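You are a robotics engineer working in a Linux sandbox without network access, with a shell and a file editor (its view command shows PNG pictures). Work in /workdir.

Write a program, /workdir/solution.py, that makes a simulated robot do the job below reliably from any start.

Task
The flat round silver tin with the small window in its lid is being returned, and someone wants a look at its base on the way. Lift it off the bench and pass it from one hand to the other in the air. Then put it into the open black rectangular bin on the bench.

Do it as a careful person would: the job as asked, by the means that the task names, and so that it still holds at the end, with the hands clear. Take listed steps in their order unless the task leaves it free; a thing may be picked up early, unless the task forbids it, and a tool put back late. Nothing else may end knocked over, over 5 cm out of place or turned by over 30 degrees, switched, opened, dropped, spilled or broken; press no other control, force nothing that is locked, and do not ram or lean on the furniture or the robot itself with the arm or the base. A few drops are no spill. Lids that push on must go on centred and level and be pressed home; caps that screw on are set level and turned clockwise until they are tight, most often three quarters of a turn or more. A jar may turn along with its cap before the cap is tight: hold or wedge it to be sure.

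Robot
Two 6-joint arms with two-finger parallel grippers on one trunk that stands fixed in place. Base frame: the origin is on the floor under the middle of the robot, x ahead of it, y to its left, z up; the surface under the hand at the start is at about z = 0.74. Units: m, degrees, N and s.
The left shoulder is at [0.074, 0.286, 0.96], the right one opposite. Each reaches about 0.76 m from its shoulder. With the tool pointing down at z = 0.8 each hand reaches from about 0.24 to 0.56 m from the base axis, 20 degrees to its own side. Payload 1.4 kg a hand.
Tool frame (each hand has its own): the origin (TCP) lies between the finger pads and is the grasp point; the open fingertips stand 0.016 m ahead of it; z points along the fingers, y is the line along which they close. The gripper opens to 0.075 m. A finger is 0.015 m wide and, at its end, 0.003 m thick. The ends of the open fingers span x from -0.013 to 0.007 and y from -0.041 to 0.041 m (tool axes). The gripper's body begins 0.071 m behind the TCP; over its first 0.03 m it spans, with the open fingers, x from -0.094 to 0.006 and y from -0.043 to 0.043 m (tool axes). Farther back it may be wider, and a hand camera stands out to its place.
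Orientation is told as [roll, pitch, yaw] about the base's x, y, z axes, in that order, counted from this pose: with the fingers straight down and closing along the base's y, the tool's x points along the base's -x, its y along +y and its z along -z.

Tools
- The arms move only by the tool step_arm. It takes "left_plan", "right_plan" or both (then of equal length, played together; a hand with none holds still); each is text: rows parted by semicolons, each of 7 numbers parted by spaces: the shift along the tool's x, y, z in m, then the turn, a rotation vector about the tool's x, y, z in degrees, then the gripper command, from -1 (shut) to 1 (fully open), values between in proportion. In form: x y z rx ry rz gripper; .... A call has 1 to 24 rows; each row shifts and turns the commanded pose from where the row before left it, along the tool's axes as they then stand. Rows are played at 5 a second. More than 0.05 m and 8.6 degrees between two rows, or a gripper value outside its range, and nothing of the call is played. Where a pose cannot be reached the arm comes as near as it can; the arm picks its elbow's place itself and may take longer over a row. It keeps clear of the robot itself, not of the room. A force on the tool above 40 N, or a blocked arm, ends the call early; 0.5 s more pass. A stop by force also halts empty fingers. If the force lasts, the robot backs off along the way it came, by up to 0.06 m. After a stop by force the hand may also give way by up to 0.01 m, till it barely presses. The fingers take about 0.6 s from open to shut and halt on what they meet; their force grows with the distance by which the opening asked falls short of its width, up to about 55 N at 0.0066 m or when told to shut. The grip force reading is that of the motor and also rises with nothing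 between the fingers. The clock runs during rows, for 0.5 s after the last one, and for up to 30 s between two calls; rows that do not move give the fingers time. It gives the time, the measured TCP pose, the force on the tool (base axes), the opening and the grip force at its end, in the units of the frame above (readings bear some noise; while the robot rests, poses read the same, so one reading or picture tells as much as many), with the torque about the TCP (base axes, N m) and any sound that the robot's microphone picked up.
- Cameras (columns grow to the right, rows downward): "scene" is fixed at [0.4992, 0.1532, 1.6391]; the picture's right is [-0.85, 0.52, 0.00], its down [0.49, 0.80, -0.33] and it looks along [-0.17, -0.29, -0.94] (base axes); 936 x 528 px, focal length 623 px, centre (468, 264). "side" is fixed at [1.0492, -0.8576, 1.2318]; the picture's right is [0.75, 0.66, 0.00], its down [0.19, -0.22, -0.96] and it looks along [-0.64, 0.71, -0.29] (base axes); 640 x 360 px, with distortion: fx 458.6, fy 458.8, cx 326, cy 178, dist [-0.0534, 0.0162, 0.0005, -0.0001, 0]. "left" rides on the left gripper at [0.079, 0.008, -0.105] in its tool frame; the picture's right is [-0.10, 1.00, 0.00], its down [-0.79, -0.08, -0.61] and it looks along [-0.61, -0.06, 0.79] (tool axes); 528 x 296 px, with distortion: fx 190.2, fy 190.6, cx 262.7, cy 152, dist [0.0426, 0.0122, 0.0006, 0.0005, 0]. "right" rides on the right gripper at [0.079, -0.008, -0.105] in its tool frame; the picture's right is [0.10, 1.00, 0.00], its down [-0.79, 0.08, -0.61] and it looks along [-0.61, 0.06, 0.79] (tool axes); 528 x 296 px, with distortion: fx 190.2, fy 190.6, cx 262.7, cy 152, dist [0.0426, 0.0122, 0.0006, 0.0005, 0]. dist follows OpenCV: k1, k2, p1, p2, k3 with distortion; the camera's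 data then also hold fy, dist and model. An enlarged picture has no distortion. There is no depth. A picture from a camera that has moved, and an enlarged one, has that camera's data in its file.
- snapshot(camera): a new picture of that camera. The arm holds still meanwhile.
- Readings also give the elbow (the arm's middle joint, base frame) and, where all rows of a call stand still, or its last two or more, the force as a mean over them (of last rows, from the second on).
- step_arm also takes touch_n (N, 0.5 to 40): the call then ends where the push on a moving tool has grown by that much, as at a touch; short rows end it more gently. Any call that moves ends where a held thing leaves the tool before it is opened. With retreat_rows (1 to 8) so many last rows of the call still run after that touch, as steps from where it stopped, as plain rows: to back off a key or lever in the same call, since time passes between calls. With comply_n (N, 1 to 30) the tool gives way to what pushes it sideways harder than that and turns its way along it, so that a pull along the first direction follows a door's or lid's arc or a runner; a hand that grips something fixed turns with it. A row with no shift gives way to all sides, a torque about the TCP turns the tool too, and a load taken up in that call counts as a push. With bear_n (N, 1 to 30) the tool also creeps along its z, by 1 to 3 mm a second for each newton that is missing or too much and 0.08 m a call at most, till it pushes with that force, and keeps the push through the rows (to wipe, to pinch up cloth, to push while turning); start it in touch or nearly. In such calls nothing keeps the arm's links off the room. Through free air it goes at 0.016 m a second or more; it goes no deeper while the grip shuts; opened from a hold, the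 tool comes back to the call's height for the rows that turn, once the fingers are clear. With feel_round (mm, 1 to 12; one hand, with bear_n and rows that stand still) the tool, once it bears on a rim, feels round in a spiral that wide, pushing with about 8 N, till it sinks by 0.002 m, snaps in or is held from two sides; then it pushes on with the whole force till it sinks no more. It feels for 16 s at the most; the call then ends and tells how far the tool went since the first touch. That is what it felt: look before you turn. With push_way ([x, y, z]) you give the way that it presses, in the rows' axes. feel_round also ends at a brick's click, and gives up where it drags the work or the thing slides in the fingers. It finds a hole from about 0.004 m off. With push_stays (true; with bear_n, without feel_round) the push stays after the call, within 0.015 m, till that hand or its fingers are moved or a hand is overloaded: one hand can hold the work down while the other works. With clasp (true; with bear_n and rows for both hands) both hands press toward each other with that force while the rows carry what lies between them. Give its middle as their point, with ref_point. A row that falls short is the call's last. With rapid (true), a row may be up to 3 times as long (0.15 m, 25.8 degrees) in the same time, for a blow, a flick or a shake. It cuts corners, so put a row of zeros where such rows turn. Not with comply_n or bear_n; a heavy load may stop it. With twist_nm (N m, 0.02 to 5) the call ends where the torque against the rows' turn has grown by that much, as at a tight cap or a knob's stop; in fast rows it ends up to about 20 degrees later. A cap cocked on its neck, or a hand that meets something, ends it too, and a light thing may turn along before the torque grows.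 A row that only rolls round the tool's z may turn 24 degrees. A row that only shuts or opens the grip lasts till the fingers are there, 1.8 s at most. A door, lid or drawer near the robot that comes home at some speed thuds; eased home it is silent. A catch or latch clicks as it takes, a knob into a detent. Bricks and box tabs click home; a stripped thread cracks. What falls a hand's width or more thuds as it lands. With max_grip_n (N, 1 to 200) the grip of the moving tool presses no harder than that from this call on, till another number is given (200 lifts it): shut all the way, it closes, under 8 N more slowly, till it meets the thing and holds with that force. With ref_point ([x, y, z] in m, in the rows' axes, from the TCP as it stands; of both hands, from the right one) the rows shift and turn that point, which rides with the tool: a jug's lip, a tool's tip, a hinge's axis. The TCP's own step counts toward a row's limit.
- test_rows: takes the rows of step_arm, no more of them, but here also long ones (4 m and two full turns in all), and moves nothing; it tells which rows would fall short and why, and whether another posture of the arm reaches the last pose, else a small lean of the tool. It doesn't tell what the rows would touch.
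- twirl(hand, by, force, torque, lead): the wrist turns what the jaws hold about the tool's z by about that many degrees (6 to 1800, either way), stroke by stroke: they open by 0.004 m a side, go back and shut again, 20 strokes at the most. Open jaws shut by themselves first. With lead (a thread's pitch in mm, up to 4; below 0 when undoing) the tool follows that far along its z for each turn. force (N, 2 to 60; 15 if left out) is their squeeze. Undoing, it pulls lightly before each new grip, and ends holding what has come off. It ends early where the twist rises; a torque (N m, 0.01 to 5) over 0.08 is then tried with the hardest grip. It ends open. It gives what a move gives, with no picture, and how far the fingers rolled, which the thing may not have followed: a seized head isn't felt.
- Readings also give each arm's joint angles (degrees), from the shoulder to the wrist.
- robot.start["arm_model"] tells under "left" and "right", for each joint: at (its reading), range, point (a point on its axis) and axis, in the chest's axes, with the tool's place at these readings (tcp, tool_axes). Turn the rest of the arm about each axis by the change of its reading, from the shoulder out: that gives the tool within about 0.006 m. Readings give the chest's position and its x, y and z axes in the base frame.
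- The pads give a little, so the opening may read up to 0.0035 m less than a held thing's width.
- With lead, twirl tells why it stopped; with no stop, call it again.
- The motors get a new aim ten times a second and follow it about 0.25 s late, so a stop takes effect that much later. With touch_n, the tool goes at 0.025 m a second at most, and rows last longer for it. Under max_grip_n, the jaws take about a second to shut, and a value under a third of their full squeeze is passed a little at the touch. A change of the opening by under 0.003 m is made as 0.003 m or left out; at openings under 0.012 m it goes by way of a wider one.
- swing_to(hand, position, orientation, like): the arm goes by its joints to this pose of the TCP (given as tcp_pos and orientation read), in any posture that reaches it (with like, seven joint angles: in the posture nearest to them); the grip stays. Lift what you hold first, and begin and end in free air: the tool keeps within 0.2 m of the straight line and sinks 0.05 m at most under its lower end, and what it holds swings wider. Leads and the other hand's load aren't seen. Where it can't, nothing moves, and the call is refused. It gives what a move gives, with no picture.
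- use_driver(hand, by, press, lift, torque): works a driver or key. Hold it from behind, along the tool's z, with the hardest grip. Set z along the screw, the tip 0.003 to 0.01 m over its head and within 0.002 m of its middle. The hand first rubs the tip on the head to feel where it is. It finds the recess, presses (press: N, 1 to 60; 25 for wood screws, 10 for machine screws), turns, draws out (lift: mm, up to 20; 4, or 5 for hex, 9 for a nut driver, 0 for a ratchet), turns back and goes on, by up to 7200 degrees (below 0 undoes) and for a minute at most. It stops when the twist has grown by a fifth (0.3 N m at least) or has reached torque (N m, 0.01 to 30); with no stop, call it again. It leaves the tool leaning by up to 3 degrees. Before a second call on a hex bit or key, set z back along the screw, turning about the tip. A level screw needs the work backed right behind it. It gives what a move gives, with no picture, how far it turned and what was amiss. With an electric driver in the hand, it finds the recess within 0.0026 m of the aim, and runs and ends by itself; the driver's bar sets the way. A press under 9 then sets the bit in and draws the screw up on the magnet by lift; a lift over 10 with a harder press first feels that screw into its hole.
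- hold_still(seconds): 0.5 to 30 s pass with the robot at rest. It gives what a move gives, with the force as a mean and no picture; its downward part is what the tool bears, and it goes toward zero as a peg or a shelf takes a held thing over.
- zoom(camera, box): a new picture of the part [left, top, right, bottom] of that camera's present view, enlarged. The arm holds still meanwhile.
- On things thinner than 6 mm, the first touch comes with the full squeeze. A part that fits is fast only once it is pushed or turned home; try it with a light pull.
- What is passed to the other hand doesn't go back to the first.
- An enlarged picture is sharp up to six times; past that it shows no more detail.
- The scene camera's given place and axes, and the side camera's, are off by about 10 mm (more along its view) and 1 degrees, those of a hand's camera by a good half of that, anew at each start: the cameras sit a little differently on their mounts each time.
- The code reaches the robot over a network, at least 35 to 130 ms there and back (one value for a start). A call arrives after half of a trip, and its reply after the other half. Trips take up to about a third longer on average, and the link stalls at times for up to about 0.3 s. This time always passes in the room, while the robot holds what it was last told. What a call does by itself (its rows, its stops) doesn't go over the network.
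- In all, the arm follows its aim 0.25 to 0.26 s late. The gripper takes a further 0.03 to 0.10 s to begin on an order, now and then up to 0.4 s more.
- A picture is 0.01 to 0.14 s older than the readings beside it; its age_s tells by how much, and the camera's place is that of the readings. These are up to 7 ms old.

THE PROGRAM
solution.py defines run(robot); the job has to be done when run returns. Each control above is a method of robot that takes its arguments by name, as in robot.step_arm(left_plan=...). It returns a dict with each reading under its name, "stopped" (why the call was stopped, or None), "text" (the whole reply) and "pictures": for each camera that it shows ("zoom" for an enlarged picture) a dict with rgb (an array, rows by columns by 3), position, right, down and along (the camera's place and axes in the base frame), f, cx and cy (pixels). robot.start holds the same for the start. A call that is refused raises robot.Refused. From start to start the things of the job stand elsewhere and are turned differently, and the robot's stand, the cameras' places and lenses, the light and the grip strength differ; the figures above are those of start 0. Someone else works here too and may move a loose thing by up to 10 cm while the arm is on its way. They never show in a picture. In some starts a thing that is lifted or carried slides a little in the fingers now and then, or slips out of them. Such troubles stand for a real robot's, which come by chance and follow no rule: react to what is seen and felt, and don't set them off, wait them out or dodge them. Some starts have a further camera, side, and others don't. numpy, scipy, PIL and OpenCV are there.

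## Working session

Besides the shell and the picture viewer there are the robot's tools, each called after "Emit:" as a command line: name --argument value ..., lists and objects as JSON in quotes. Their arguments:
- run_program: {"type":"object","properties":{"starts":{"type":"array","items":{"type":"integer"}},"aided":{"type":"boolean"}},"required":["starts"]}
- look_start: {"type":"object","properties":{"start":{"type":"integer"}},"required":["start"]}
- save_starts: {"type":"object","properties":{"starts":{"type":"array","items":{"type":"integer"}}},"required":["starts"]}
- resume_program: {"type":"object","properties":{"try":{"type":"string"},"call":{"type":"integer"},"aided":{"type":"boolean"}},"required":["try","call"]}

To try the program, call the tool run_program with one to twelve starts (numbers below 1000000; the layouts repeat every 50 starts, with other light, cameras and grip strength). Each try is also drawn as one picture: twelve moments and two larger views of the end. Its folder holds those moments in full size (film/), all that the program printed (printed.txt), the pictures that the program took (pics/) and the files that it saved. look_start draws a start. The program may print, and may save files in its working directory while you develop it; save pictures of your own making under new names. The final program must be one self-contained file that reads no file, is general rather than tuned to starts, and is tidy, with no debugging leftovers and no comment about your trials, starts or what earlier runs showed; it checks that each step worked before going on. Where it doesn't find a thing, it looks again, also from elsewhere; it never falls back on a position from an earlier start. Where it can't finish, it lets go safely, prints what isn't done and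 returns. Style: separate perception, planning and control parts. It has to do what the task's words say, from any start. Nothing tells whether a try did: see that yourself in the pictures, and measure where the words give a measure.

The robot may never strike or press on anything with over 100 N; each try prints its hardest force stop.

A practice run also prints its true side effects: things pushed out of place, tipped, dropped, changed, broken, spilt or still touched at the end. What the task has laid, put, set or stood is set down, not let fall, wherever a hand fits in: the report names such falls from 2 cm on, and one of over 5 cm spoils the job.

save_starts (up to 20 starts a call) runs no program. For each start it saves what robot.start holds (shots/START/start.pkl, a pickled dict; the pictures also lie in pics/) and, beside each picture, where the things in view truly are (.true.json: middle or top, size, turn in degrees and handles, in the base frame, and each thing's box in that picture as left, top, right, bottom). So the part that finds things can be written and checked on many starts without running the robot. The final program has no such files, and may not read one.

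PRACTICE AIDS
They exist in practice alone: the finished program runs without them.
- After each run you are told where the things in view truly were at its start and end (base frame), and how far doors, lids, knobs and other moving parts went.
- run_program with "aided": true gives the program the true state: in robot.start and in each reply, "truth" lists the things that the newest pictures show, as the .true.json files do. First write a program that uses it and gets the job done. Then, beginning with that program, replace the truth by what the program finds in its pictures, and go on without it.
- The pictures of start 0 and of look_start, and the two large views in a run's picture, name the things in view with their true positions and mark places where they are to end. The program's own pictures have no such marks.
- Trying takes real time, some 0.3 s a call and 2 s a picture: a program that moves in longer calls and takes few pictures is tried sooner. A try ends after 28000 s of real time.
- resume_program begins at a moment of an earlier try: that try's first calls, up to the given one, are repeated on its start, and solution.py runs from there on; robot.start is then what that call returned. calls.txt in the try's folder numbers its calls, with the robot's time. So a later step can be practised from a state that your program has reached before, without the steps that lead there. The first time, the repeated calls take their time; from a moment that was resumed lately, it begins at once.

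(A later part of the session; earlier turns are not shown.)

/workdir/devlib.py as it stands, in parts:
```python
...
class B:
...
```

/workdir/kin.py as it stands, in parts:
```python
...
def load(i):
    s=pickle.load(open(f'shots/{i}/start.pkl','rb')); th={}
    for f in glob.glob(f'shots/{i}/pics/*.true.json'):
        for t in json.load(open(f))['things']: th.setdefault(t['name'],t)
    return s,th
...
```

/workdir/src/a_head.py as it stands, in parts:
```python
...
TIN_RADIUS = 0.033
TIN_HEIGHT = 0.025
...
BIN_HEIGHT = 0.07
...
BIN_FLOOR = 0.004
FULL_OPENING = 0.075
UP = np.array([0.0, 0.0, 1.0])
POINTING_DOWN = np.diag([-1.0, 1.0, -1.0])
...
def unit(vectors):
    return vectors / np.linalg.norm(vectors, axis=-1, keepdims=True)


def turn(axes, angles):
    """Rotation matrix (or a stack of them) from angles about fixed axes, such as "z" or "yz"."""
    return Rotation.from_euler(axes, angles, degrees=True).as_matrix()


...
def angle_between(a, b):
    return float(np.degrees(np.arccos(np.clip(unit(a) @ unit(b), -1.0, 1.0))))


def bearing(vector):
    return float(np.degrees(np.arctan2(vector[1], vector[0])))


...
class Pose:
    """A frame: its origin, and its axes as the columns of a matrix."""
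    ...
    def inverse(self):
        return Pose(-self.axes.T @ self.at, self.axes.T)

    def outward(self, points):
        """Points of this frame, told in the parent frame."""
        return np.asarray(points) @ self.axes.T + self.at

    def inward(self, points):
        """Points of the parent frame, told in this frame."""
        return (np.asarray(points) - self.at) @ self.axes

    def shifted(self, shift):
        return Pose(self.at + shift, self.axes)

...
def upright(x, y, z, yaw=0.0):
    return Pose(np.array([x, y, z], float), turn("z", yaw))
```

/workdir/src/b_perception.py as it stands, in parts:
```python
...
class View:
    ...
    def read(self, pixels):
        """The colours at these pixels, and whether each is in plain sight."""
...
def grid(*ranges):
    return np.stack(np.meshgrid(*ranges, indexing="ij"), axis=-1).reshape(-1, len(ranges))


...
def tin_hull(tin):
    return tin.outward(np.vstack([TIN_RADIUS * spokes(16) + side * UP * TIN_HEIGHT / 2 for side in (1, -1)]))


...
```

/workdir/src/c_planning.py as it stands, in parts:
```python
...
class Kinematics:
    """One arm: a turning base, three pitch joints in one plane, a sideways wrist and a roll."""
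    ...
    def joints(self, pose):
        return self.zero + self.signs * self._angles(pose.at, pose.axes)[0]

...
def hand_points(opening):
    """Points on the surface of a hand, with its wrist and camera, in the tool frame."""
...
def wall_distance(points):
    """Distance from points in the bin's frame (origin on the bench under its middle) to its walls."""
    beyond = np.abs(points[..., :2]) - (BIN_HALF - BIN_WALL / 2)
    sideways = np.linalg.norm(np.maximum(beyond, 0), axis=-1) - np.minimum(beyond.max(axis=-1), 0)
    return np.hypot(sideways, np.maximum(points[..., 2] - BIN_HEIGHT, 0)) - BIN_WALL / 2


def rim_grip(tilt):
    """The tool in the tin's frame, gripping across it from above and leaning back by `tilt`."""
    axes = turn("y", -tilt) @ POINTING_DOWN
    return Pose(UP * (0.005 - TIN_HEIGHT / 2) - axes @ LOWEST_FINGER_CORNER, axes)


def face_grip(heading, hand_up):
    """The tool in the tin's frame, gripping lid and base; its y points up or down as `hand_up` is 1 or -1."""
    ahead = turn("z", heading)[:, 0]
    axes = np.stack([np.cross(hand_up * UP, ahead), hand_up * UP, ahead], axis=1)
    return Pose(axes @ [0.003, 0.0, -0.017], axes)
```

```bash
cd /workdir; cat >> src/c_planning.py <<'E'


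def shortfall(value, wanted):
    return np.maximum(wanted - value, 0)


# ---- Picking up -----------------------------------------------------------------------

@dataclass
class Pick:
    """A way to take the tin off the bench: the heading of the approach and the hand's tilt."""

    heading: float
    tilt: float

    def grip(self, tin_at):
        return upright(*tin_at, self.heading) * rim_grip(self.tilt)

    def overlook(self, tin_at):
        grip = self.grip(tin_at)
        return grip.shifted(0.03 * UP - 0.09 * grip.axes[:, 2])

    def hover(self, tin_at):
        return self.grip(tin_at).shifted(turn("z", self.heading) @ [-0.032, 0.0, 0.028])


def plan_pick(arm, tin_at, bin_pose, best_tilt):
    """The reachable pick that keeps clear of the bin and the robot, or None."""
    radial = bearing(tin_at - arm.base)
    hand = hand_points(FULL_OPENING)
    options = []
    for swing, tilt in grid(np.arange(-70, 71, 10), np.arange(0, 55.1, 2.5)):
        pick = Pick(radial + swing, tilt)
        stations = [pick.grip(tin_at), pick.hover(tin_at), pick.overlook(tin_at)]
        slack = min(arm.slack(station.at, station.axes) for station in stations)
        if slack < 0:
            continue
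        points = np.vstack([station.outward(hand) for station in stations])
        room = points[:, 0].min() - TRUNK_FRONT
        if bin_pose is not None:
            room = min(room, wall_distance(bin_pose.inward(points)).min())
        cost = (0.1 * abs(tilt - best_tilt) + 0.4 * shortfall(45, tilt) + 0.04 * abs(swing)
                + 400 * shortfall(slack, 0.012) + 300 * shortfall(room, 0.035) + 2000 * shortfall(room, 0.012))
        options.append((cost, pick))
    return min(options, key=lambda option: option[0])[1] if options else None


# ---- Showing and passing --------------------------------------------------------------

TRUNK_FRONT = 0.15
PASSING_PLACE = Pose(np.array([0.43, -0.03, 0.94]), turn("yz", [-20, 80]))
RECEIVING_GRIP = face_grip(195, -1)
REST = {"left": Pose(np.array([0.33, 0.33, 0.98]), turn("y", -15) @ POINTING_DOWN),
        "right": Pose(np.array([0.33, -0.33, 0.98]), turn("y", -15) @ POINTING_DOWN)}


def plan_showing(arm, held):
    """A tool pose that turns the held tin's base out to the room and a little upward."""
    options = []
    for heading, spin in grid(np.arange(-30, 61, 15), np.arange(0, 360, 15)):
        tool = Pose(np.array([0.47, -0.13, 1.0]), turn("zyz", [spin, -100, heading])) * held.inverse()
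        options.append((min(arm.slack(tool.at, tool.axes), 0.03) - 0.0002 * abs(heading), tool))
    return max(options, key=lambda option: option[0])[1]


def receiving_stations(tin):
    """For the taking hand: where it looks at the tin from, where it waits in line, and its grip."""
    grip = tin * RECEIVING_GRIP
    back = -grip.axes[:, 2]
    return grip.shifted(0.08 * back + 0.08 * tin.axes[:, 2]), grip.shifted(0.06 * back), grip


# ---- Laying down ----------------------------------------------------------------------

@dataclass
class Placing:
    """A way to set the tin down: the tool in the bin's frame at the touch, and its way in and out."""

    tool: Pose
    way_out: np.ndarray
    opening: float
    room: float

    def station(self, bin_pose, distance):
        return bin_pose * self.tool.shifted(distance * self.way_out)


def resting_height(slant):
    """Height of the tin's middle when it stands on its edge, `slant` degrees from lying flat."""
    return TIN_RADIUS * np.sin(np.radians(slant)) + TIN_HEIGHT / 2 * np.cos(np.radians(slant))


def plan_placing(arm, bin_pose, held, grip_width):
    """The reachable way into the bin that leaves the tin flattest and the hand clear of the walls, or None."""
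    opening = min(grip_width + 0.03, FULL_OPENING)
    body = np.vstack([hand_points(opening), tin_hull(held)])
    spots = grid(np.arange(-0.04, 0.041, 0.008), np.arange(-0.072, 0.073, 0.008), [BIN_FLOOR])
    radial = bearing(bin_pose.at - arm.base)
    options = []
    for swing, tilt, roll in grid(np.arange(-70, 61, 10), np.arange(0, 56, 5), [-90, 0, 90]):
        world_axes = turn("z", radial + swing) @ turn("y", -tilt) @ POINTING_DOWN @ turn("z", roll)
        slant = angle_between(world_axes @ held.axes[:, 2], UP)
        if slant > 62:
            continue
        axes = bin_pose.axes.T @ world_axes
        way_out = unit(UP - axes[:, 2])
        ats = spots + resting_height(slant) * UP - axes @ held.at
        slack = np.minimum(*(arm.slack(bin_pose.outward(ats + distance * way_out),
                                       np.broadcast_to(world_axes, (len(ats), 3, 3))) for distance in (0, 0.1)))
        ats, slack = ats[slack > 0.002], slack[slack > 0.002]
        if len(ats) == 0:
            continue
        points = np.vstack([body @ axes.T + distance * way_out for distance in (0, 0.025, 0.05)])
        points = points[points[:, 2] + ats[0, 2] < BIN_HEIGHT + 0.03]
        room = wall_distance(ats[:, None] + points).min(axis=1)
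        costs = (0.06 * slant + 0.015 * abs(swing) + 300 * shortfall(slack, 0.015)
                 + 150 * shortfall(room, 0.025) + 600 * shortfall(room, 0.014))
        best = int(costs.argmin())
        options.append((costs[best], Placing(Pose(ats[best], axes), way_out, opening, float(room[best]))))
    return min(options, key=lambda option: option[0])[1] if options else None
E
cat > tpl.py <<'E'
import time
exec(open('src/a_head.py').read()+open('src/b_perception.py').read()+open('src/c_planning.py').read())
from kin import load,ori2R
np.set_printoptions(precision=0,suppress=True,linewidth=200)
for i in range(50):
    s,th=load(i); KR=Kinematics(s,'right'); KL=Kinematics(s,'left')
    c=np.array(th['desiccant tin']['centre']); b=th['returns bin']; B=upright(*b['centre'][:2],0.74,b['yaw'])
    t=time.process_time(); p=plan_pick(KR,c,B,35); t1=time.process_time()
    line='%2d '%i
    if p:
        g=p.grip(c); line+='pick swing %4.0f tilt %4.1f slack %3.0f room %3.0f'%(p.heading-bearing(c-KR.base),p.tilt,1e3*KR.slack(g.at,g.axes),1e3*wall_distance(B.inward(g.outward(hand_points(.075)))).min())
    else: line+='NO PICK'
    held=RECEIVING_GRIP.inverse(); q=plan_placing(KL,B,held,0.025); t2=time.process_time()
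    if q:
        T=q.station(B,0); line+=' | place az %4.0f tilt %.0f room %.0f slack %.0f tin %s q %s'%(bearing(T.axes[:,2]),angle_between(T.axes[:,2],-UP),q.room*1e3,1e3*KL.slack(T.at,T.axes),(q.tool*held).at*1e3,KL.joints(T))
    print(line,'%.1f %.1f'%(t1-t,t2-t1))
for a in (20,35,55):
    T=plan_showing(KR,rim_grip(a).inverse()); print(KR.joints(T),KR.slack(T.at,T.axes),(T*rim_grip(a).inverse()).axes[:,2]*100)
    T=PASSING_PLACE*rim_grip(a); print(KR.joints(T),KR.slack(T.at,T.axes))
for T in receiving_stations(PASSING_PLACE): print(KL.joints(T),KL.slack(T.at,T.axes))
print(KL.joints(REST['left']))
E
python3 tpl.py
```

```text
 0 pick swing   30 tilt 35.0 slack  76 room 189 | place az  -66 tilt 40 room 15 slack 66 tin [ 16. -48.  37.] q [19. 59. 72. 20. 62. 50.] 0.2 0.8
 1 pick swing    0 tilt 35.0 slack 160 room 217 | place az  -94 tilt 30 room 12 slack 130 tin [-24.  40.  39.] q [16. 42. 97. 34. 61. 14.] 0.2 0.8
 2 pick swing    0 tilt 35.0 slack 108 room  77 | place az  -15 tilt 50 room 14 slack 36 tin [ -8. -48.  35.] q [ 38.  41. 122. -31. 107. 105.] 0.2 0.7
 3 pick swing    0 tilt 35.0 slack  22 room  73 | place az  -43 tilt 40 room 15 slack 38 tin [  8. -48.  37.] q [30. 66. 58. 16. 81. 80.] 0.1 0.6
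 4 pick swing    0 tilt 35.0 slack 124 room 285 | place az  -97 tilt 30 room 8 slack 154 tin [ 24. -48.  39.] q [ 19.  38. 104.  31.  61.  14.] 0.2 0.8
 5 pick swing    0 tilt 40.0 slack  16 room  83 | place az  -52 tilt 40 room 15 slack 41 tin [-16.  48.  37.] q [16. 65. 60. 21. 68. 61.] 0.1 0.6
 6 pick swing    0 tilt 35.0 slack 134 room  63 | place az -104 tilt 30 room 11 slack 46 tin [-24.  40.  39.] q [27. 60. 63. 50. 61. 16.] 0.2 0.7
 7 pick swing    0 tilt 35.0 slack 142 room 228 | place az    2 tilt 35 room 8 slack 24 tin [24. 16. 38.] q [ 21.  30. 125.  -8. 103. 109.] 0.2 0.8
 8 pick swing    0 tilt 35.0 slack 115 room 160 | place az  -92 tilt 30 room 8 slack 36 tin [-24.  24.  39.] q [15. 63. 57. 53. 61. 14.] 0.2 0.7
 9 pick swing    0 tilt 35.0 slack  14 room  67 | place az    3 tilt 55 room 7 slack 36 tin [-24. -56.  33.] q [ 22.  36. 148. -57. 110. 105.] 0.1 0.7
10 pick swing    0 tilt 47.5 slack  10 room 131 | place az  -87 tilt 30 room 12 slack 85 tin [ 24. -48.  39.] q [21. 51. 81. 35. 63. 27.] 0.1 0.7
11 pick swing    0 tilt 35.0 slack 108 room 275 | place az  -63 tilt 40 room 16 slack 158 tin [-8. 48. 37.] q [  2.  34. 119.   5.  56.  36.] 0.2 0.8
12 pick swing    0 tilt 35.0 slack 150 room  92 | place az  -33 tilt 45 room 14 slack 112 tin [ -8. -48.  36.] q [ 19.  44. 108. -17.  80.  80.] 0.2 0.7
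13 pick swing   40 tilt 35.0 slack  32 room  37 | place az   -4 tilt 35 room 8 slack 28 tin [16. 16. 38.] q [ 25.  42. 103.   2. 102. 108.] 0.2 0.8
14 pick swing    0 tilt 35.0 slack  65 room  89 | place az -100 tilt 30 room 8 slack 64 tin [-32.  -0.  39.] q [22. 55. 72. 47. 61. 13.] 0.3 1.0
15 pick swing    0 tilt 35.0 slack  39 room 128 | place az  -82 tilt 30 room 8 slack 32 tin [-32.  32.  39.] q [16. 64. 55. 48. 63. 27.] 0.2 0.7
16 pick swing    0 tilt 35.0 slack 118 room 107 | place az  -74 tilt 40 room 13 slack 11 tin [ 16. -48.  37.] q [27. 76. 37. 37. 62. 51.] 0.2 0.6
17 pick swing    0 tilt 35.0 slack  85 room  45 | place az    1 tilt 30 room 19 slack 30 tin [ 0. 40. 39.] q [ 19.  42.  99.  10. 100. 107.] 0.2 0.9
18 pick swing    0 tilt 35.0 slack  23 room 115 | place az  -82 tilt 30 room 8 slack 23 tin [-32.   8.  39.] q [25. 68. 48. 47. 65. 37.] 0.2 0.6
19 pick swing    0 tilt 35.0 slack 112 room 163 | place az  -42 tilt 40 room 16 slack 77 tin [-8. 48. 37.] q [16. 57. 77.  9. 74. 70.] 0.2 0.7
20 pick swing    0 tilt 35.0 slack 118 room  80 | place az  -89 tilt 40 room 15 slack 33 tin [-16.  48.  37.] q [11. 66. 55. 49. 51. 15.] 0.2 0.7
21 pick swing    0 tilt 45.0 slack  10 room 154 | place az  -19 tilt 30 room 19 slack 89 tin [  0. -40.  39.] q [16. 43. 97. 10. 88. 87.] 0.1 0.8
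22 pick swing   40 tilt 35.0 slack 103 room  39 | place az  -33 tilt 40 room 15 slack 115 tin [-8. 48. 37.] q [ 19.  44. 103.  -6.  81.  79.] 0.3 0.9
23 pick swing    0 tilt 35.0 slack 180 room  74 | place az  -45 tilt 40 room 15 slack 144 tin [ 16. -48.  37.] q [ 19.  39. 113.  -9.  73.  69.] 0.2 0.8
24 pick swing    0 tilt 35.0 slack 163 room 108 | place az  -57 tilt 40 room 15 slack 75 tin [-16.  48.  37.] q [20. 57. 76. 13. 68. 61.] 0.2 0.7
25 pick swing   10 tilt 37.5 slack 104 room  35 | place az  -53 tilt 40 room 16 slack 110 tin [-8. 48. 37.] q [ 5. 50. 90. 11. 61. 50.] 0.2 0.8
26 pick swing    0 tilt 35.0 slack 114 room  83 | place az  -91 tilt 30 room 8 slack 58 tin [ 32. -56.  39.] q [15. 57. 69. 47. 61. 16.] 0.2 0.7
27 pick swing    0 tilt 35.0 slack 144 room  75 | place az  -80 tilt 30 room 8 slack 148 tin [ 32. -56.  39.] q [ 13.  39. 103.  25.  63.  27.] 0.2 0.8
28 pick swing    0 tilt 35.0 slack  54 room 154 | place az  -93 tilt 30 room 12 slack 66 tin [ 24. -48.  39.] q [17. 55. 72. 45. 61. 16.] 0.2 0.8
29 pick swing    0 tilt 35.0 slack 140 room  65 | place az  -95 tilt 30 room 10 slack 48 tin [ 24. -48.  39.] q [19. 60. 63. 49. 61. 16.] 0.2 0.9
30 pick swing    0 tilt 35.0 slack  75 room  80 | place az    1 tilt 35 room 11 slack 29 tin [-16. -56.  38.] q [ 20.  32. 122.  -7. 102. 107.] 0.3 0.8
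31 pick swing    0 tilt 35.0 slack 180 room 180 | place az  -94 tilt 30 room 8 slack 36 tin [-24.  48.  39.] q [18. 63. 57. 52. 61. 16.] 0.2 0.8
32 pick swing   20 tilt 35.0 slack  82 room 130 | place az  -69 tilt 40 room 16 slack 174 tin [-8. 48. 37.] q [ 20.  39. 111.   1.  61.  48.] 0.2 0.7
33 pick swing    0 tilt 35.0 slack 104 room 128 | place az  -96 tilt 30 room 12 slack 78 tin [ 24. -48.  39.] q [20. 52. 77. 42. 61. 16.] 0.2 0.8
34 pick swing    0 tilt 35.0 slack 117 room 101 | place az  -29 tilt 40 room 15 slack 88 tin [  8. -48.  37.] q [ 26.  41. 109. -10.  88.  88.] 0.3 1.0
35 pick swing    0 tilt 32.5 slack 103 room 125 | place az   -5 tilt 30 room 19 slack 30 tin [ 0. 40. 39.] q [ 25.  27. 127.  -2. 100. 107.] 0.2 0.8
36 pick swing   40 tilt 35.0 slack  62 room  39 | place az  -44 tilt 45 room 8 slack 19 tin [ 16. -48.  36.] q [19. 75. 45. 18. 73. 72.] 0.2 0.5
37 pick swing    0 tilt 35.0 slack  85 room 152 | place az  -52 tilt 40 room 16 slack 130 tin [-8. 48. 37.] q [ 12.  29. 131. -13.  66.  57.] 0.2 0.7
38 pick swing    0 tilt 35.0 slack 137 room 222 | place az  -54 tilt 40 room 15 slack 157 tin [-16.  48.  37.] q [ 15.  34. 122.  -9.  66.  58.] 0.2 0.8
39 pick swing   10 tilt 55.0 slack   6 room  17 | place az  -57 tilt 40 room 16 slack 56 tin [-16.  48.  37.] q [10. 61. 68. 22. 62. 50.] 0.2 0.7
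40 pick swing    0 tilt 35.0 slack 116 room  41 | place az -103 tilt 40 room 14 slack 47 tin [  8. -48.  37.] q [24. 62. 63. 45. 51. 15.] 0.2 0.7
41 pick swing    0 tilt 35.0 slack  65 room  69 | place az  -13 tilt 40 room 16 slack 32 tin [ 0. 48. 37.] q [ 34.  43. 105.  -6. 103. 106.] 0.2 0.8
42 pick swing    0 tilt 35.0 slack 101 room  64 | place az  -88 tilt 30 room 15 slack 40 tin [-16.  48.  39.] q [22. 62. 59. 45. 63. 28.] 0.2 0.7
43 pick swing    0 tilt 35.0 slack  22 room  86 | place az   -9 tilt 55 room 7 slack 38 tin [24. 40. 33.] q [ 33.  47. 117. -36. 109. 104.] 0.1 0.8
44 pick swing    0 tilt 35.0 slack 115 room 100 | place az  -10 tilt 35 room 14 slack 28 tin [-16. -48.  38.] q [ 31.  43. 102.   2. 102. 108.] 0.2 0.7
45 pick swing    0 tilt 35.0 slack 142 room  68 | place az    2 tilt 35 room 8 slack 23 tin [-24. -56.  38.] q [ 19.  70.  48.  29. 102. 107.] 0.2 0.6
46 pick swing    0 tilt 35.0 slack  43 room  54 | place az  -69 tilt 40 room 15 slack 71 tin [-8. 48. 37.] q [22. 57. 75. 18. 62. 50.] 0.2 0.6
47 pick swing    0 tilt 35.0 slack 106 room 123 | place az  -85 tilt 30 room 11 slack 177 tin [ 24. -48.  39.] q [ 18.  34. 111.  22.  63.  26.] 0.2 0.7
48 pick swing    0 tilt 35.0 slack  72 room 122 | place az    9 tilt 55 room 10 slack 14 tin [-16. -48.  33.] q [ 26.  47. 116. -31. 119. 112.] 0.1 0.6
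49 pick swing    0 tilt 35.0 slack 159 room  67 | place az  -86 tilt 40 room 15 slack 112 tin [-16.  48.  37.] q [16. 49. 91. 24. 53. 26.] 0.2 0.9
[  45.   31.  134.  -83.  145. -114.] 0.00973441024296325 [-85.  49. -17.]
[ 29.  23.  88.  41.  60. -44.] 0.10566341728277062
[  24.   14.  155.  -79.   81. -108.] 0.024323667637429908 [-98.  -0. -17.]
[ 24.  17. 105.  20.  47. -41.] 0.13224424524466707
[  31.    7.  152.  -63.   99. -106.] 0.03327900283415404 [-85.  49. -17.]
[ 18.  16. 124. -20.  32. -26.] 0.08574232910005121
[ 16.  17. 100.  17.  29.  45.] 0.07693836667307237
[ 14.  24. 109.   2.  28.  43.] 0.07396671968891418
[ 21.  30. 107. -10.  33.  52.] 0.09030781973210343
[ -6.  -4. 108.  61.  88.  -6.]
```

```bash
cd /workdir && ls -la . src runs && cat src/a_head.py
```

```text
.:
total 100
drwxr-xr-x  8 agent agent 4096 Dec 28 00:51 .
drwxr-xr-x 22 root  root  4096 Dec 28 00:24 ..
-rw-r--r--  1 agent agent 2218 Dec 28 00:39 devlib.py
-rw-r--r--  1 agent agent 1285 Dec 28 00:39 exp1.py
-rw-r--r--  1 agent agent 4664 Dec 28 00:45 fing.py
-rw-r--r--  1 agent agent 2015 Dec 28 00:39 kin.py
-rw-r--r--  1 agent agent  516 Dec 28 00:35 mont.py
drwxr-xr-x  2 agent agent 4096 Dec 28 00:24 pics
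drwxr-xr-x  3 agent agent 4096 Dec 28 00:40 runs
drwxr-xr-x 52 agent agent 4096 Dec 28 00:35 shots
-rw-r--r--  1 agent agent 3503 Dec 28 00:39 solution.py
drwxr-xr-x  2 agent agent 4096 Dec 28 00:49 src
drwxr-xr-x  3 agent agent 4096 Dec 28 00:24 start0
-rw-r--r--  1 agent agent  782 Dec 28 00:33 summ.py
-rw-r--r--  1 agent agent  657 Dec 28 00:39 t1.py
-rw-r--r--  1 agent agent  618 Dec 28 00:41 t2.py
-rw-r--r--  1 agent agent 1085 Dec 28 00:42 t3.py
-rw-r--r--  1 agent agent 1012 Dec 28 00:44 t4.py
-rw-r--r--  1 agent agent 1489 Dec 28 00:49 th.py
-rw-r--r--  1 agent agent  662 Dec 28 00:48 tk.py
-rw-r--r--  1 agent agent 1150 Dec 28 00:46 tp1.py
-rw-r--r--  1 agent agent 1322 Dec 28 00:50 tp2.py
-rw-r--r--  1 agent agent 1440 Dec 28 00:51 tpl.py
drwxr-xr-x  2 agent agent 4096 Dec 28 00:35 viz

runs:
total 12
drwxr-xr-x 3 agent agent 4096 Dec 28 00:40 .
drwxr-xr-x 8 agent agent 4096 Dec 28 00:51 ..
drwxr-xr-x 4 agent agent 4096 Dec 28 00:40 004_start2

src:
total 40
drwxr-xr-x 2 agent agent  4096 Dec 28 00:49 .
drwxr-xr-x 8 agent agent  4096 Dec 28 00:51 ..
-rw-r--r-- 1 agent agent  3003 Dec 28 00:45 a_head.py
-rw-r--r-- 1 agent agent 16310 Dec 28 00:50 b_perception.py
-rw-r--r-- 1 agent agent 11252 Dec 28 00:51 c_planning.py
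"""Lift the silver tin, show its base, pass it to the other hand and lay it in the black bin."""

from dataclasses import dataclass

import cv2
import numpy as np
from scipy.spatial.transform import Rotation

# Sizes in metres, angles in degrees unless a name says otherwise.
BENCH_Z = 0.74
TIN_RADIUS = 0.033
TIN_HEIGHT = 0.025
WINDOW_RADIUS = 0.0175
BIN_HALF = np.array([0.07, 0.10])
BIN_HEIGHT = 0.07
BIN_WALL = 0.003
BIN_FLOOR = 0.004
FULL_OPENING = 0.075

UP = np.array([0.0, 0.0, 1.0])
POINTING_DOWN = np.diag([-1.0, 1.0, -1.0])


# ======================================================================================
# Geometry
# ======================================================================================

def unit(vectors):
    return vectors / np.linalg.norm(vectors, axis=-1, keepdims=True)


def turn(axes, angles):
    """Rotation matrix (or a stack of them) from angles about fixed axes, such as "z" or "yz"."""
    return Rotation.from_euler(axes, angles, degrees=True).as_matrix()


def turn_by(vector):
    """Rotation matrix from a rotation vector in degrees."""
    return Rotation.from_rotvec(vector, degrees=True).as_matrix()


def turn_vector(matrix):
    return Rotation.from_matrix(matrix).as_rotvec(degrees=True)


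def turn_between(start, end):
    """The smallest rotation that takes one direction to another."""
    return Rotation.align_vectors([end], [start])[0].as_matrix()


def angle_between(a, b):
    return float(np.degrees(np.arccos(np.clip(unit(a) @ unit(b), -1.0, 1.0))))


def bearing(vector):
    return float(np.degrees(np.arctan2(vector[1], vector[0])))


@dataclass(frozen=True)
class Pose:
    """A frame: its origin, and its axes as the columns of a matrix."""

    at: np.ndarray
    axes: np.ndarray

    def __mul__(self, other):
        return Pose(self.outward(other.at), self.axes @ other.axes)

    def inverse(self):
        return Pose(-self.axes.T @ self.at, self.axes.T)

    def outward(self, points):
        """Points of this frame, told in the parent frame."""
        return np.asarray(points) @ self.axes.T + self.at

    def inward(self, points):
        """Points of the parent frame, told in this frame."""
        return (np.asarray(points) - self.at) @ self.axes

    def shifted(self, shift):
        return Pose(self.at + shift, self.axes)

    def nudged(self, change):
        """Shifted by change[:3] and turned about its origin by change[3:], in the parent's axes."""
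        return Pose(self.at + change[:3], turn_by(change[3:]) @ self.axes)

    def toward(self, other, share):
        swing = turn_vector(other.axes @ self.axes.T)
        return self.nudged(share * np.r_[other.at - self.at, swing])

    def gap_to(self, other):
        """Distance and angle to another pose."""
        swing = turn_vector(other.axes @ self.axes.T)
        return float(np.linalg.norm(other.at - self.at)), float(np.linalg.norm(swing))


def upright(x, y, z, yaw=0.0):
    return Pose(np.array([x, y, z], float), turn("z", yaw))
```

```bash
cd /workdir && cat src/b_perception.py
```

```text
# ======================================================================================
# Perception
# ======================================================================================

# The outline of one finger as its hand camera sees it: tool axes, mm, y counted from the pad.
FINGER_BACK = np.array([(6.5, 2.4, 13), (6.5, 3.9, 5), (6.5, 5.6, -5), (6.5, 7.7, -15),
                        (6.5, 12.1, -25), (6.5, 16.3, -35), (6.5, 20.5, -45), (6.5, 23.2, -52)]) / 1000
FINGER_FRONT = np.array([(-8, 0.8, 13), (-14, 0.6, 6), (-22, 0.8, -3), (-31, 1.5, -13),
                         (-40, 2.1, -23), (-50, 3.0, -33)]) / 1000
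FINGER_TIP = np.array([6.5, 1.0, 12.7]) / 1000
ALONG_Y = np.array([0.0, 1.0, 0.0])
TONES = np.array([[1 / 3, 1 / 3, 1 / 3], [2, -1, -1], [0, 1.5, -1.5]], np.float32).T


def camera_pose(picture):
    axes = np.array([picture["right"], picture["down"], picture["along"]], float).T
    return Pose(np.array(picture["position"], float), Rotation.from_matrix(axes).as_matrix())


class View:
    """A picture with its camera's pose."""

    def __init__(self, picture, pose):
        self.pose = pose
        self.focal = np.array([picture["f"], picture.get("fy", picture["f"])])
        self.centre = np.array([picture["cx"], picture["cy"]]) - 0.5
        self.distortion = picture.get("dist")
        self.colours = cv2.GaussianBlur(picture["rgb"].astype(np.float32), (0, 0), 0.8) + 15
        self.hidden = np.zeros(self.colours.shape[:2], np.uint8)

    def pixels(self, points):
        local = self.pose.inward(points)
        depth = np.maximum(local[..., 2], 0.01)
        x, y = local[..., 0] / depth, local[..., 1] / depth
        if self.distortion is not None:
            k1, k2, p1, p2, k3 = self.distortion
            r2 = np.minimum(x * x + y * y, 4.0)
            bulge = 1 + r2 * (k1 + r2 * (k2 + r2 * k3))
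            x, y = (x * bulge + 2 * p1 * x * y + p2 * (r2 + 2 * x * x),
                    y * bulge + 2 * p2 * x * y + p1 * (r2 + 2 * y * y))
        return np.stack([x, y], axis=-1) * self.focal + self.centre

    def pixels_per_metre(self, point):
        return self.focal[0] / np.linalg.norm(point - self.pose.at)

    def hide(self, points):
        """Mark the part of the picture that a convex body with these corners covers."""
        hull = cv2.convexHull(np.round(self.pixels(points)).astype(np.int32))
        cv2.fillConvexPoly(self.hidden, hull, 1)
        cv2.polylines(self.hidden, [hull], True, 1, thickness=5)

    def hide_gripper(self, tool, opening):
        finger = np.vstack([FINGER_BACK, FINGER_FRONT, [(0.0065, 0, -0.06), (-0.093, 0.003, -0.06)]])
        for side in (1, -1):
            self.hide(tool.outward((finger + ALONG_Y * opening / 2) * [1, side, 1]))
        reach = opening / 2 + 0.028
        self.hide(tool.outward([(x, y, z) for x in (0.008, -0.093) for y in (-reach, reach)
                                for z in (-0.054, -0.13)]))

    def read(self, pixels):
        """The colours at these pixels, and whether each is in plain sight."""
        flat = pixels.reshape(-1, 2).astype(np.float32)
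        rows = np.resize(flat, (len(flat) // 4096 + 1, 4096, 2))
        colours = cv2.remap(self.colours, rows, None, cv2.INTER_LINEAR, borderMode=cv2.BORDER_REPLICATE)
        hidden = cv2.remap(self.hidden, rows, None, cv2.INTER_NEAREST, borderValue=1)
        return (colours.reshape(-1, 3)[:len(flat)].reshape(pixels.shape[:-1] + (3,)),
                hidden.reshape(-1)[:len(flat)].reshape(pixels.shape[:-1]) == 0)

    def tones(self, pixels):
        """As `read`, but as log brightness, redness and yellowness, which the light changes little."""
        colours, in_sight = self.read(pixels)
        return np.log(colours) @ TONES, in_sight

    def tones_at(self, points):
        return self.tones(self.pixels(points))


@dataclass
class Outline:
    """Edge points of a thing. `brighter` points to an edge's bright side, or is zero if unknown."""

    points: np.ndarray
    tangents: np.ndarray
    brighter: np.ndarray

    @staticmethod
    def of(points, tangents, brighter=0.0):
        points = np.asarray(points, float)
        return Outline(points, np.broadcast_to(tangents, points.shape), np.broadcast_to(brighter, points.shape))

    @staticmethod
    def of_line(start, end, count):
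        shares = (np.arange(count)[:, None] + 0.5) / count
        return Outline.of(start + shares * (end - start), unit(end - start))

    @staticmethod
    def joined(parts):
        return Outline(*(np.vstack([getattr(part, name) for part in parts])
                         for name in ("points", "tangents", "brighter")))


@dataclass
class Sighting:
    """Where a thing was seen, the share of its outline in sight and the share of that which fits."""

    pose: Pose
    in_sight: float
    fitting: float


def edge_normals(view, pose, outline):
    pixels = view.pixels(pose.outward(outline.points))
    along = unit(view.pixels(pose.outward(outline.points + 1e-4 * outline.tangents)) - pixels + 1e-12)
    return pixels, np.stack([-along[:, 1], along[:, 0]], axis=-1)


def nearest_edges(view, pose, outline, reach):
    """For each outline point: how many pixels off the best edge lies, how clear it is, if it is in sight."""
    pixels, normals = edge_normals(view, pose, outline)
    toward_bright = view.pixels(pose.outward(outline.points + 1e-4 * outline.brighter)) - pixels
    polarity = np.sign((toward_bright * normals).sum(axis=1))[:, None]
    offsets = np.arange(-np.ceil(reach) - 1, np.ceil(reach) + 1.01, 0.25)
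    colours, _ = view.read(pixels[:, None] + offsets[:, None] * normals[:, None])
    steps = (colours[:, 8:] - colours[:, :-8]) / colours.mean(axis=1, keepdims=True) @ TONES
    offsets = offsets[4:-4]
    strength = np.where(polarity == 0, np.linalg.norm(steps, axis=2), polarity * steps[..., 0])
    peaks = np.zeros_like(strength)
    peaks[:, 1:-1] = strength[:, 1:-1] * ((strength[:, 1:-1] >= strength[:, 2:])
                                          & (strength[:, 1:-1] >= strength[:, :-2]))
    clearness = np.maximum(peaks, 0) / (np.abs(peaks) + 0.12)
    best = np.argmax(clearness * np.exp(-0.6 * (offsets / reach) ** 2), axis=1)
    return offsets[best], clearness[np.arange(len(best)), best], view.read(pixels)[1]


def fit_outline(view, place, outline_from, spread, reach):
    """Robust fit of a thing's outline to the edges in a view.

    `place` gives the thing's pose for a vector of changes whose likely sizes are `spread`;
    `outline_from` gives its outline for the camera's position in the thing's frame.
    """
    changes = np.zeros(len(spread))
    for window in np.r_[np.geomspace(max(reach, 2.0), 2.0, 7), 2.0, 2.0]:
        pose = place(changes * spread)
        outline = outline_from(pose.inward(view.pose.at))
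        pixels, normals = edge_normals(view, pose, outline)
        offsets, clearness, in_sight = nearest_edges(view, pose, outline, window)
        slopes = np.stack([
            ((view.pixels(place((changes + 0.01 * step) * spread).outward(outline.points)) - pixels)
             * normals).sum(axis=1) / 0.01 for step in np.eye(len(spread))], axis=1)
        noise = window / 2.5
        step = np.zeros(len(spread))
        for softness in (2.0, 1.0, 0.6):
            weights = in_sight * clearness / (1 + ((offsets - slopes @ step) / (softness * noise)) ** 2)
            weighted = slopes.T * weights / noise ** 2
            step = np.linalg.solve(weighted @ slopes + np.eye(len(spread)), weighted @ offsets - changes)
        changes += step
    pose = place(changes * spread)
    offsets, clearness, in_sight = nearest_edges(view, pose, outline_from(pose.inward(view.pose.at)), 2.0)
    fits = in_sight & (np.abs(offsets) <= 1.0) & (clearness > 0.3)
    return Sighting(pose, float(in_sight.mean()), float(fits.sum() / max(in_sight.sum(), 1)))


def grid(*ranges):
    return np.stack(np.meshgrid(*ranges, indexing="ij"), axis=-1).reshape(-1, len(ranges))


def best_apart(scores, places, apart, count):
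    """Indices of the highest scores whose places lie some way from each other."""
    scores, chosen = scores.copy(), []
    while len(chosen) < count and len(scores) and scores.max() > 0:
        chosen.append(int(scores.argmax()))
        scores[np.linalg.norm(places - places[chosen[-1]], axis=1) < apart] = 0
    return chosen


def mean_where(values, wanted):
    return (values * wanted).sum(axis=-1) / np.maximum(wanted.sum(axis=-1), 1)


# ---- The hand camera's place on its gripper ------------------------------------------

def finger_outline(opening):
    parts = []
    for side in (1, -1):
        for edge in (FINGER_BACK, FINGER_FRONT):
            corners = (edge + ALONG_Y * opening / 2) * [1, side, 1]
            parts += [Outline.of_line(a, b, 3) for a, b in zip(corners, corners[1:])]
        parts.append(Outline.of([(FINGER_TIP + ALONG_Y * opening / 2) * [1, side, 1]] * 3, ALONG_Y))
    return Outline.joined(parts)


def find_mount(picture, nominal, opening):
    """The hand camera's true pose in the tool frame, from the fingers in its picture."""
    view = View(picture, Pose(np.zeros(3), np.eye(3)))
    outline = finger_outline(opening)
    _, normals = edge_normals(view, nominal.inverse(), outline)
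    shifts = grid(np.arange(-13, 13.1), np.arange(-13.5, 14, 1.5), np.arange(-26, 27, 2.0)) / 1000
    pixels = view.pixels(nominal.inward(outline.points) - shifts[:, None])
    steps = np.linalg.norm(view.tones(pixels + 1.5 * normals)[0] - view.tones(pixels - 1.5 * normals)[0], axis=2)
    rough = nominal.shifted(nominal.axes @ shifts[np.argmax((steps / (steps + 0.15)).mean(axis=1))])
    fit = fit_outline(view, lambda change: rough.nudged(change).inverse(), lambda _: outline,
                      np.array([0.006] * 3 + [0.5] * 3), 3.5)
    return Sighting(fit.pose.inverse(), fit.in_sight, fit.fitting)


# ---- The tin: its frame lies in its middle, with z out of the face that is seen --------

def spokes(count):
    angles = np.arange(count) * 2 * np.pi / count
    return np.stack([np.cos(angles), np.sin(angles), np.zeros(count)], axis=1)


def tin_hull(tin):
    return tin.outward(np.vstack([TIN_RADIUS * spokes(16) + side * UP * TIN_HEIGHT / 2 for side in (1, -1)]))


def tin_outline(camera, with_window):
    out, top = spokes(48), UP * TIN_HEIGHT / 2
    along = np.cross(UP, out)
    parts = [Outline.of(TIN_RADIUS * out + top, along, -out)]
    if with_window:
        parts.append(Outline.of(WINDOW_RADIUS * out[::2] + top, along[::2], out[::2]))
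    return Outline.joined(parts)


def tin_likeness(view, places, axes, with_window):
    """How much the picture looks like the tin's top face at each of these places (at most 1)."""
    out, top = spokes(16), UP * TIN_HEIGHT / 2
    probes = np.vstack([0.025 * out, 0.041 * out, 0.012 * out[::2], 0.005 * out[::4]]) + top
    tones, in_sight = view.tones_at(places[:, None] + probes @ axes.T)
    face, around, middle = np.split(tones[..., 0], [16, 32], axis=1)
    face_seen, around_seen, middle_seen = np.split(in_sight, [16, 32], axis=1)
    level = mean_where(face, face_seen)[:, None]
    stands_out = mean_where(np.tanh((face - around) / 0.25), face_seen & around_seen)
    uneven = mean_where(np.abs(face - level), face_seen)
    colour = np.abs(mean_where(tones[:, :16, 1], face_seen)) + np.abs(mean_where(tones[:, :16, 2], face_seen))
    window = np.tanh(mean_where(level - middle, middle_seen) / 0.25)
    score = (0.6 * stands_out + 0.4 * window if with_window else stands_out) - 2 * uneven - 0.3 * colour
    return score * ((face_seen & around_seen).mean(axis=1) > 0.4)


def fit_tin(view, rough, spread, with_window=True):
    def place(change):
        return rough * upright(0, 0, 0).nudged(np.r_[change, 0.0])

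    return fit_outline(view, place, lambda camera: tin_outline(camera, with_window), spread,
                       0.007 * view.pixels_per_metre(rough.at))


def find_tin(view, places, axes, slant, with_window=True):
    """The tin near one of these places, turned within about `slant` degrees of these axes, or None."""
    places = places[view.tones_at(places)[1]]
    if len(places) == 0:
        return None
    scores = tin_likeness(view, places, axes, with_window)
    found = []
    for index in best_apart(scores, places, 0.02, 4):
        fit = fit_tin(view, Pose(places[index], axes), np.array([0.02] * 3 + [slant] * 2), with_window)
        likeness = tin_likeness(view, fit.pose.at[None], fit.pose.axes, with_window)[0]
        fit.likeness=likeness
        if fit.fitting > 0.65 and fit.in_sight > 0.5 and likeness > 0.3:
            found.append((likeness + fit.fitting, fit))
    return max(found, key=lambda pair: pair[0])[1] if found else None


def bench_places(centre, half_sizes, step, height):
    """A grid of places on the bench."""
    return grid(*(np.arange(mid - half, mid + half + step / 2, step) for mid, half in zip(centre, half_sizes)),
                [BENCH_Z + height])


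# ---- The bin: its frame lies on the bench under its middle ----------------------------

BIN_CORNERS = np.c_[np.array([(1, -1), (1, 1), (-1, 1), (-1, -1)]) * BIN_HALF, np.zeros(4)]
BIN_SIDES = [(BIN_CORNERS[index], BIN_CORNERS[(index + 1) % 4], outward)
             for index, outward in enumerate(spokes(4))]


def bin_outline(camera):
    rim = UP * BIN_HEIGHT
    facing = [(camera - start) @ outward > 0.02 for start, _, outward in BIN_SIDES]
    parts = []
    for index, (start, end, _) in enumerate(BIN_SIDES):
        trim = 0.008 * unit(end - start)
        count = round(np.linalg.norm(end - start) / 0.01)
        parts.append(Outline.of_line(start + trim + rim, end - trim + rim, count))
        if facing[index]:
            parts.append(Outline.of_line(start + trim, end - trim, count))
        if facing[index] != facing[index - 1]:
            parts.append(Outline.of_line(0.99 * start + 0.1 * rim, 0.99 * start + 0.9 * rim, 6))
    return Outline.joined(parts)


def bin_likeness(view, places, axes):
    """How much the picture looks like a dark, colourless box on redder or brighter ground at each place."""
    contrast, seen, inner_tones = [], [], []
    for start, end, outward in BIN_SIDES:
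        side = np.linspace(start, end, 11)[1::2]
        facing = (view.pose.at - places - axes @ start) @ (axes @ outward) > 0
        inner, inner_seen = view.tones_at(places[:, None] + (side - 0.011 * outward + UP * BIN_HEIGHT) @ axes.T)
        outer, outer_seen = view.tones_at(places[:, None] + (side + 0.011 * outward) @ axes.T
                                          + ~facing[:, None, None] * BIN_HEIGHT * axes[:, 2])
        contrast.append(np.tanh((outer - inner) @ [0.7, 1.0, 0.0] / 0.3))
        seen.append(inner_seen & outer_seen)
        inner_tones.append(inner)
    contrast, seen, inner_tones = (np.concatenate(part, axis=1) for part in (contrast, seen, inner_tones))
    redness = inner_tones[..., 1]
    uneven = mean_where(np.abs(redness - mean_where(redness, seen)[:, None]), seen)
    return (mean_where(contrast, seen) - 2 * uneven) * np.minimum(seen.mean(axis=1) / 0.7, 1)


def find_bin(view, places, slant):
    """The bin near one of these places, standing within about `slant` degrees of level, or None."""
    tones, in_sight = view.tones_at(places[:, None] + UP * BIN_HEIGHT + 0.04 * spokes(8))
    redness = tones[..., 1]
    plain = mean_where(np.abs(redness - mean_where(redness, in_sight)[:, None]), in_sight) < 0.08
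    places = places[plain & in_sight.any(axis=1) & (mean_where(redness, in_sight) < 0.25)]
    if len(places) == 0:
        return None
    yaws = np.arange(0, 180, 7.5)
    scores = np.array([bin_likeness(view, places, turn("z", yaw)) for yaw in yaws])
    found = []
    for index in best_apart(scores.max(axis=0), places, 0.018, 5):
        rough = upright(*places[index], yaws[scores[:, index].argmax()])
        fit = fit_outline(view, rough.nudged, bin_outline, np.array([0.02, 0.02, 0.015, slant, slant, 5.0]),
                          0.014 * view.pixels_per_metre(rough.at))
        likeness = bin_likeness(view, fit.pose.at[None], fit.pose.axes)[0]
        fit.likeness=likeness
        if fit.fitting > 0.5 and fit.in_sight > 0.4 and likeness > 0.4:
            found.append((likeness + fit.fitting, fit))
    return max(found, key=lambda pair: pair[0])[1] if found else None
```

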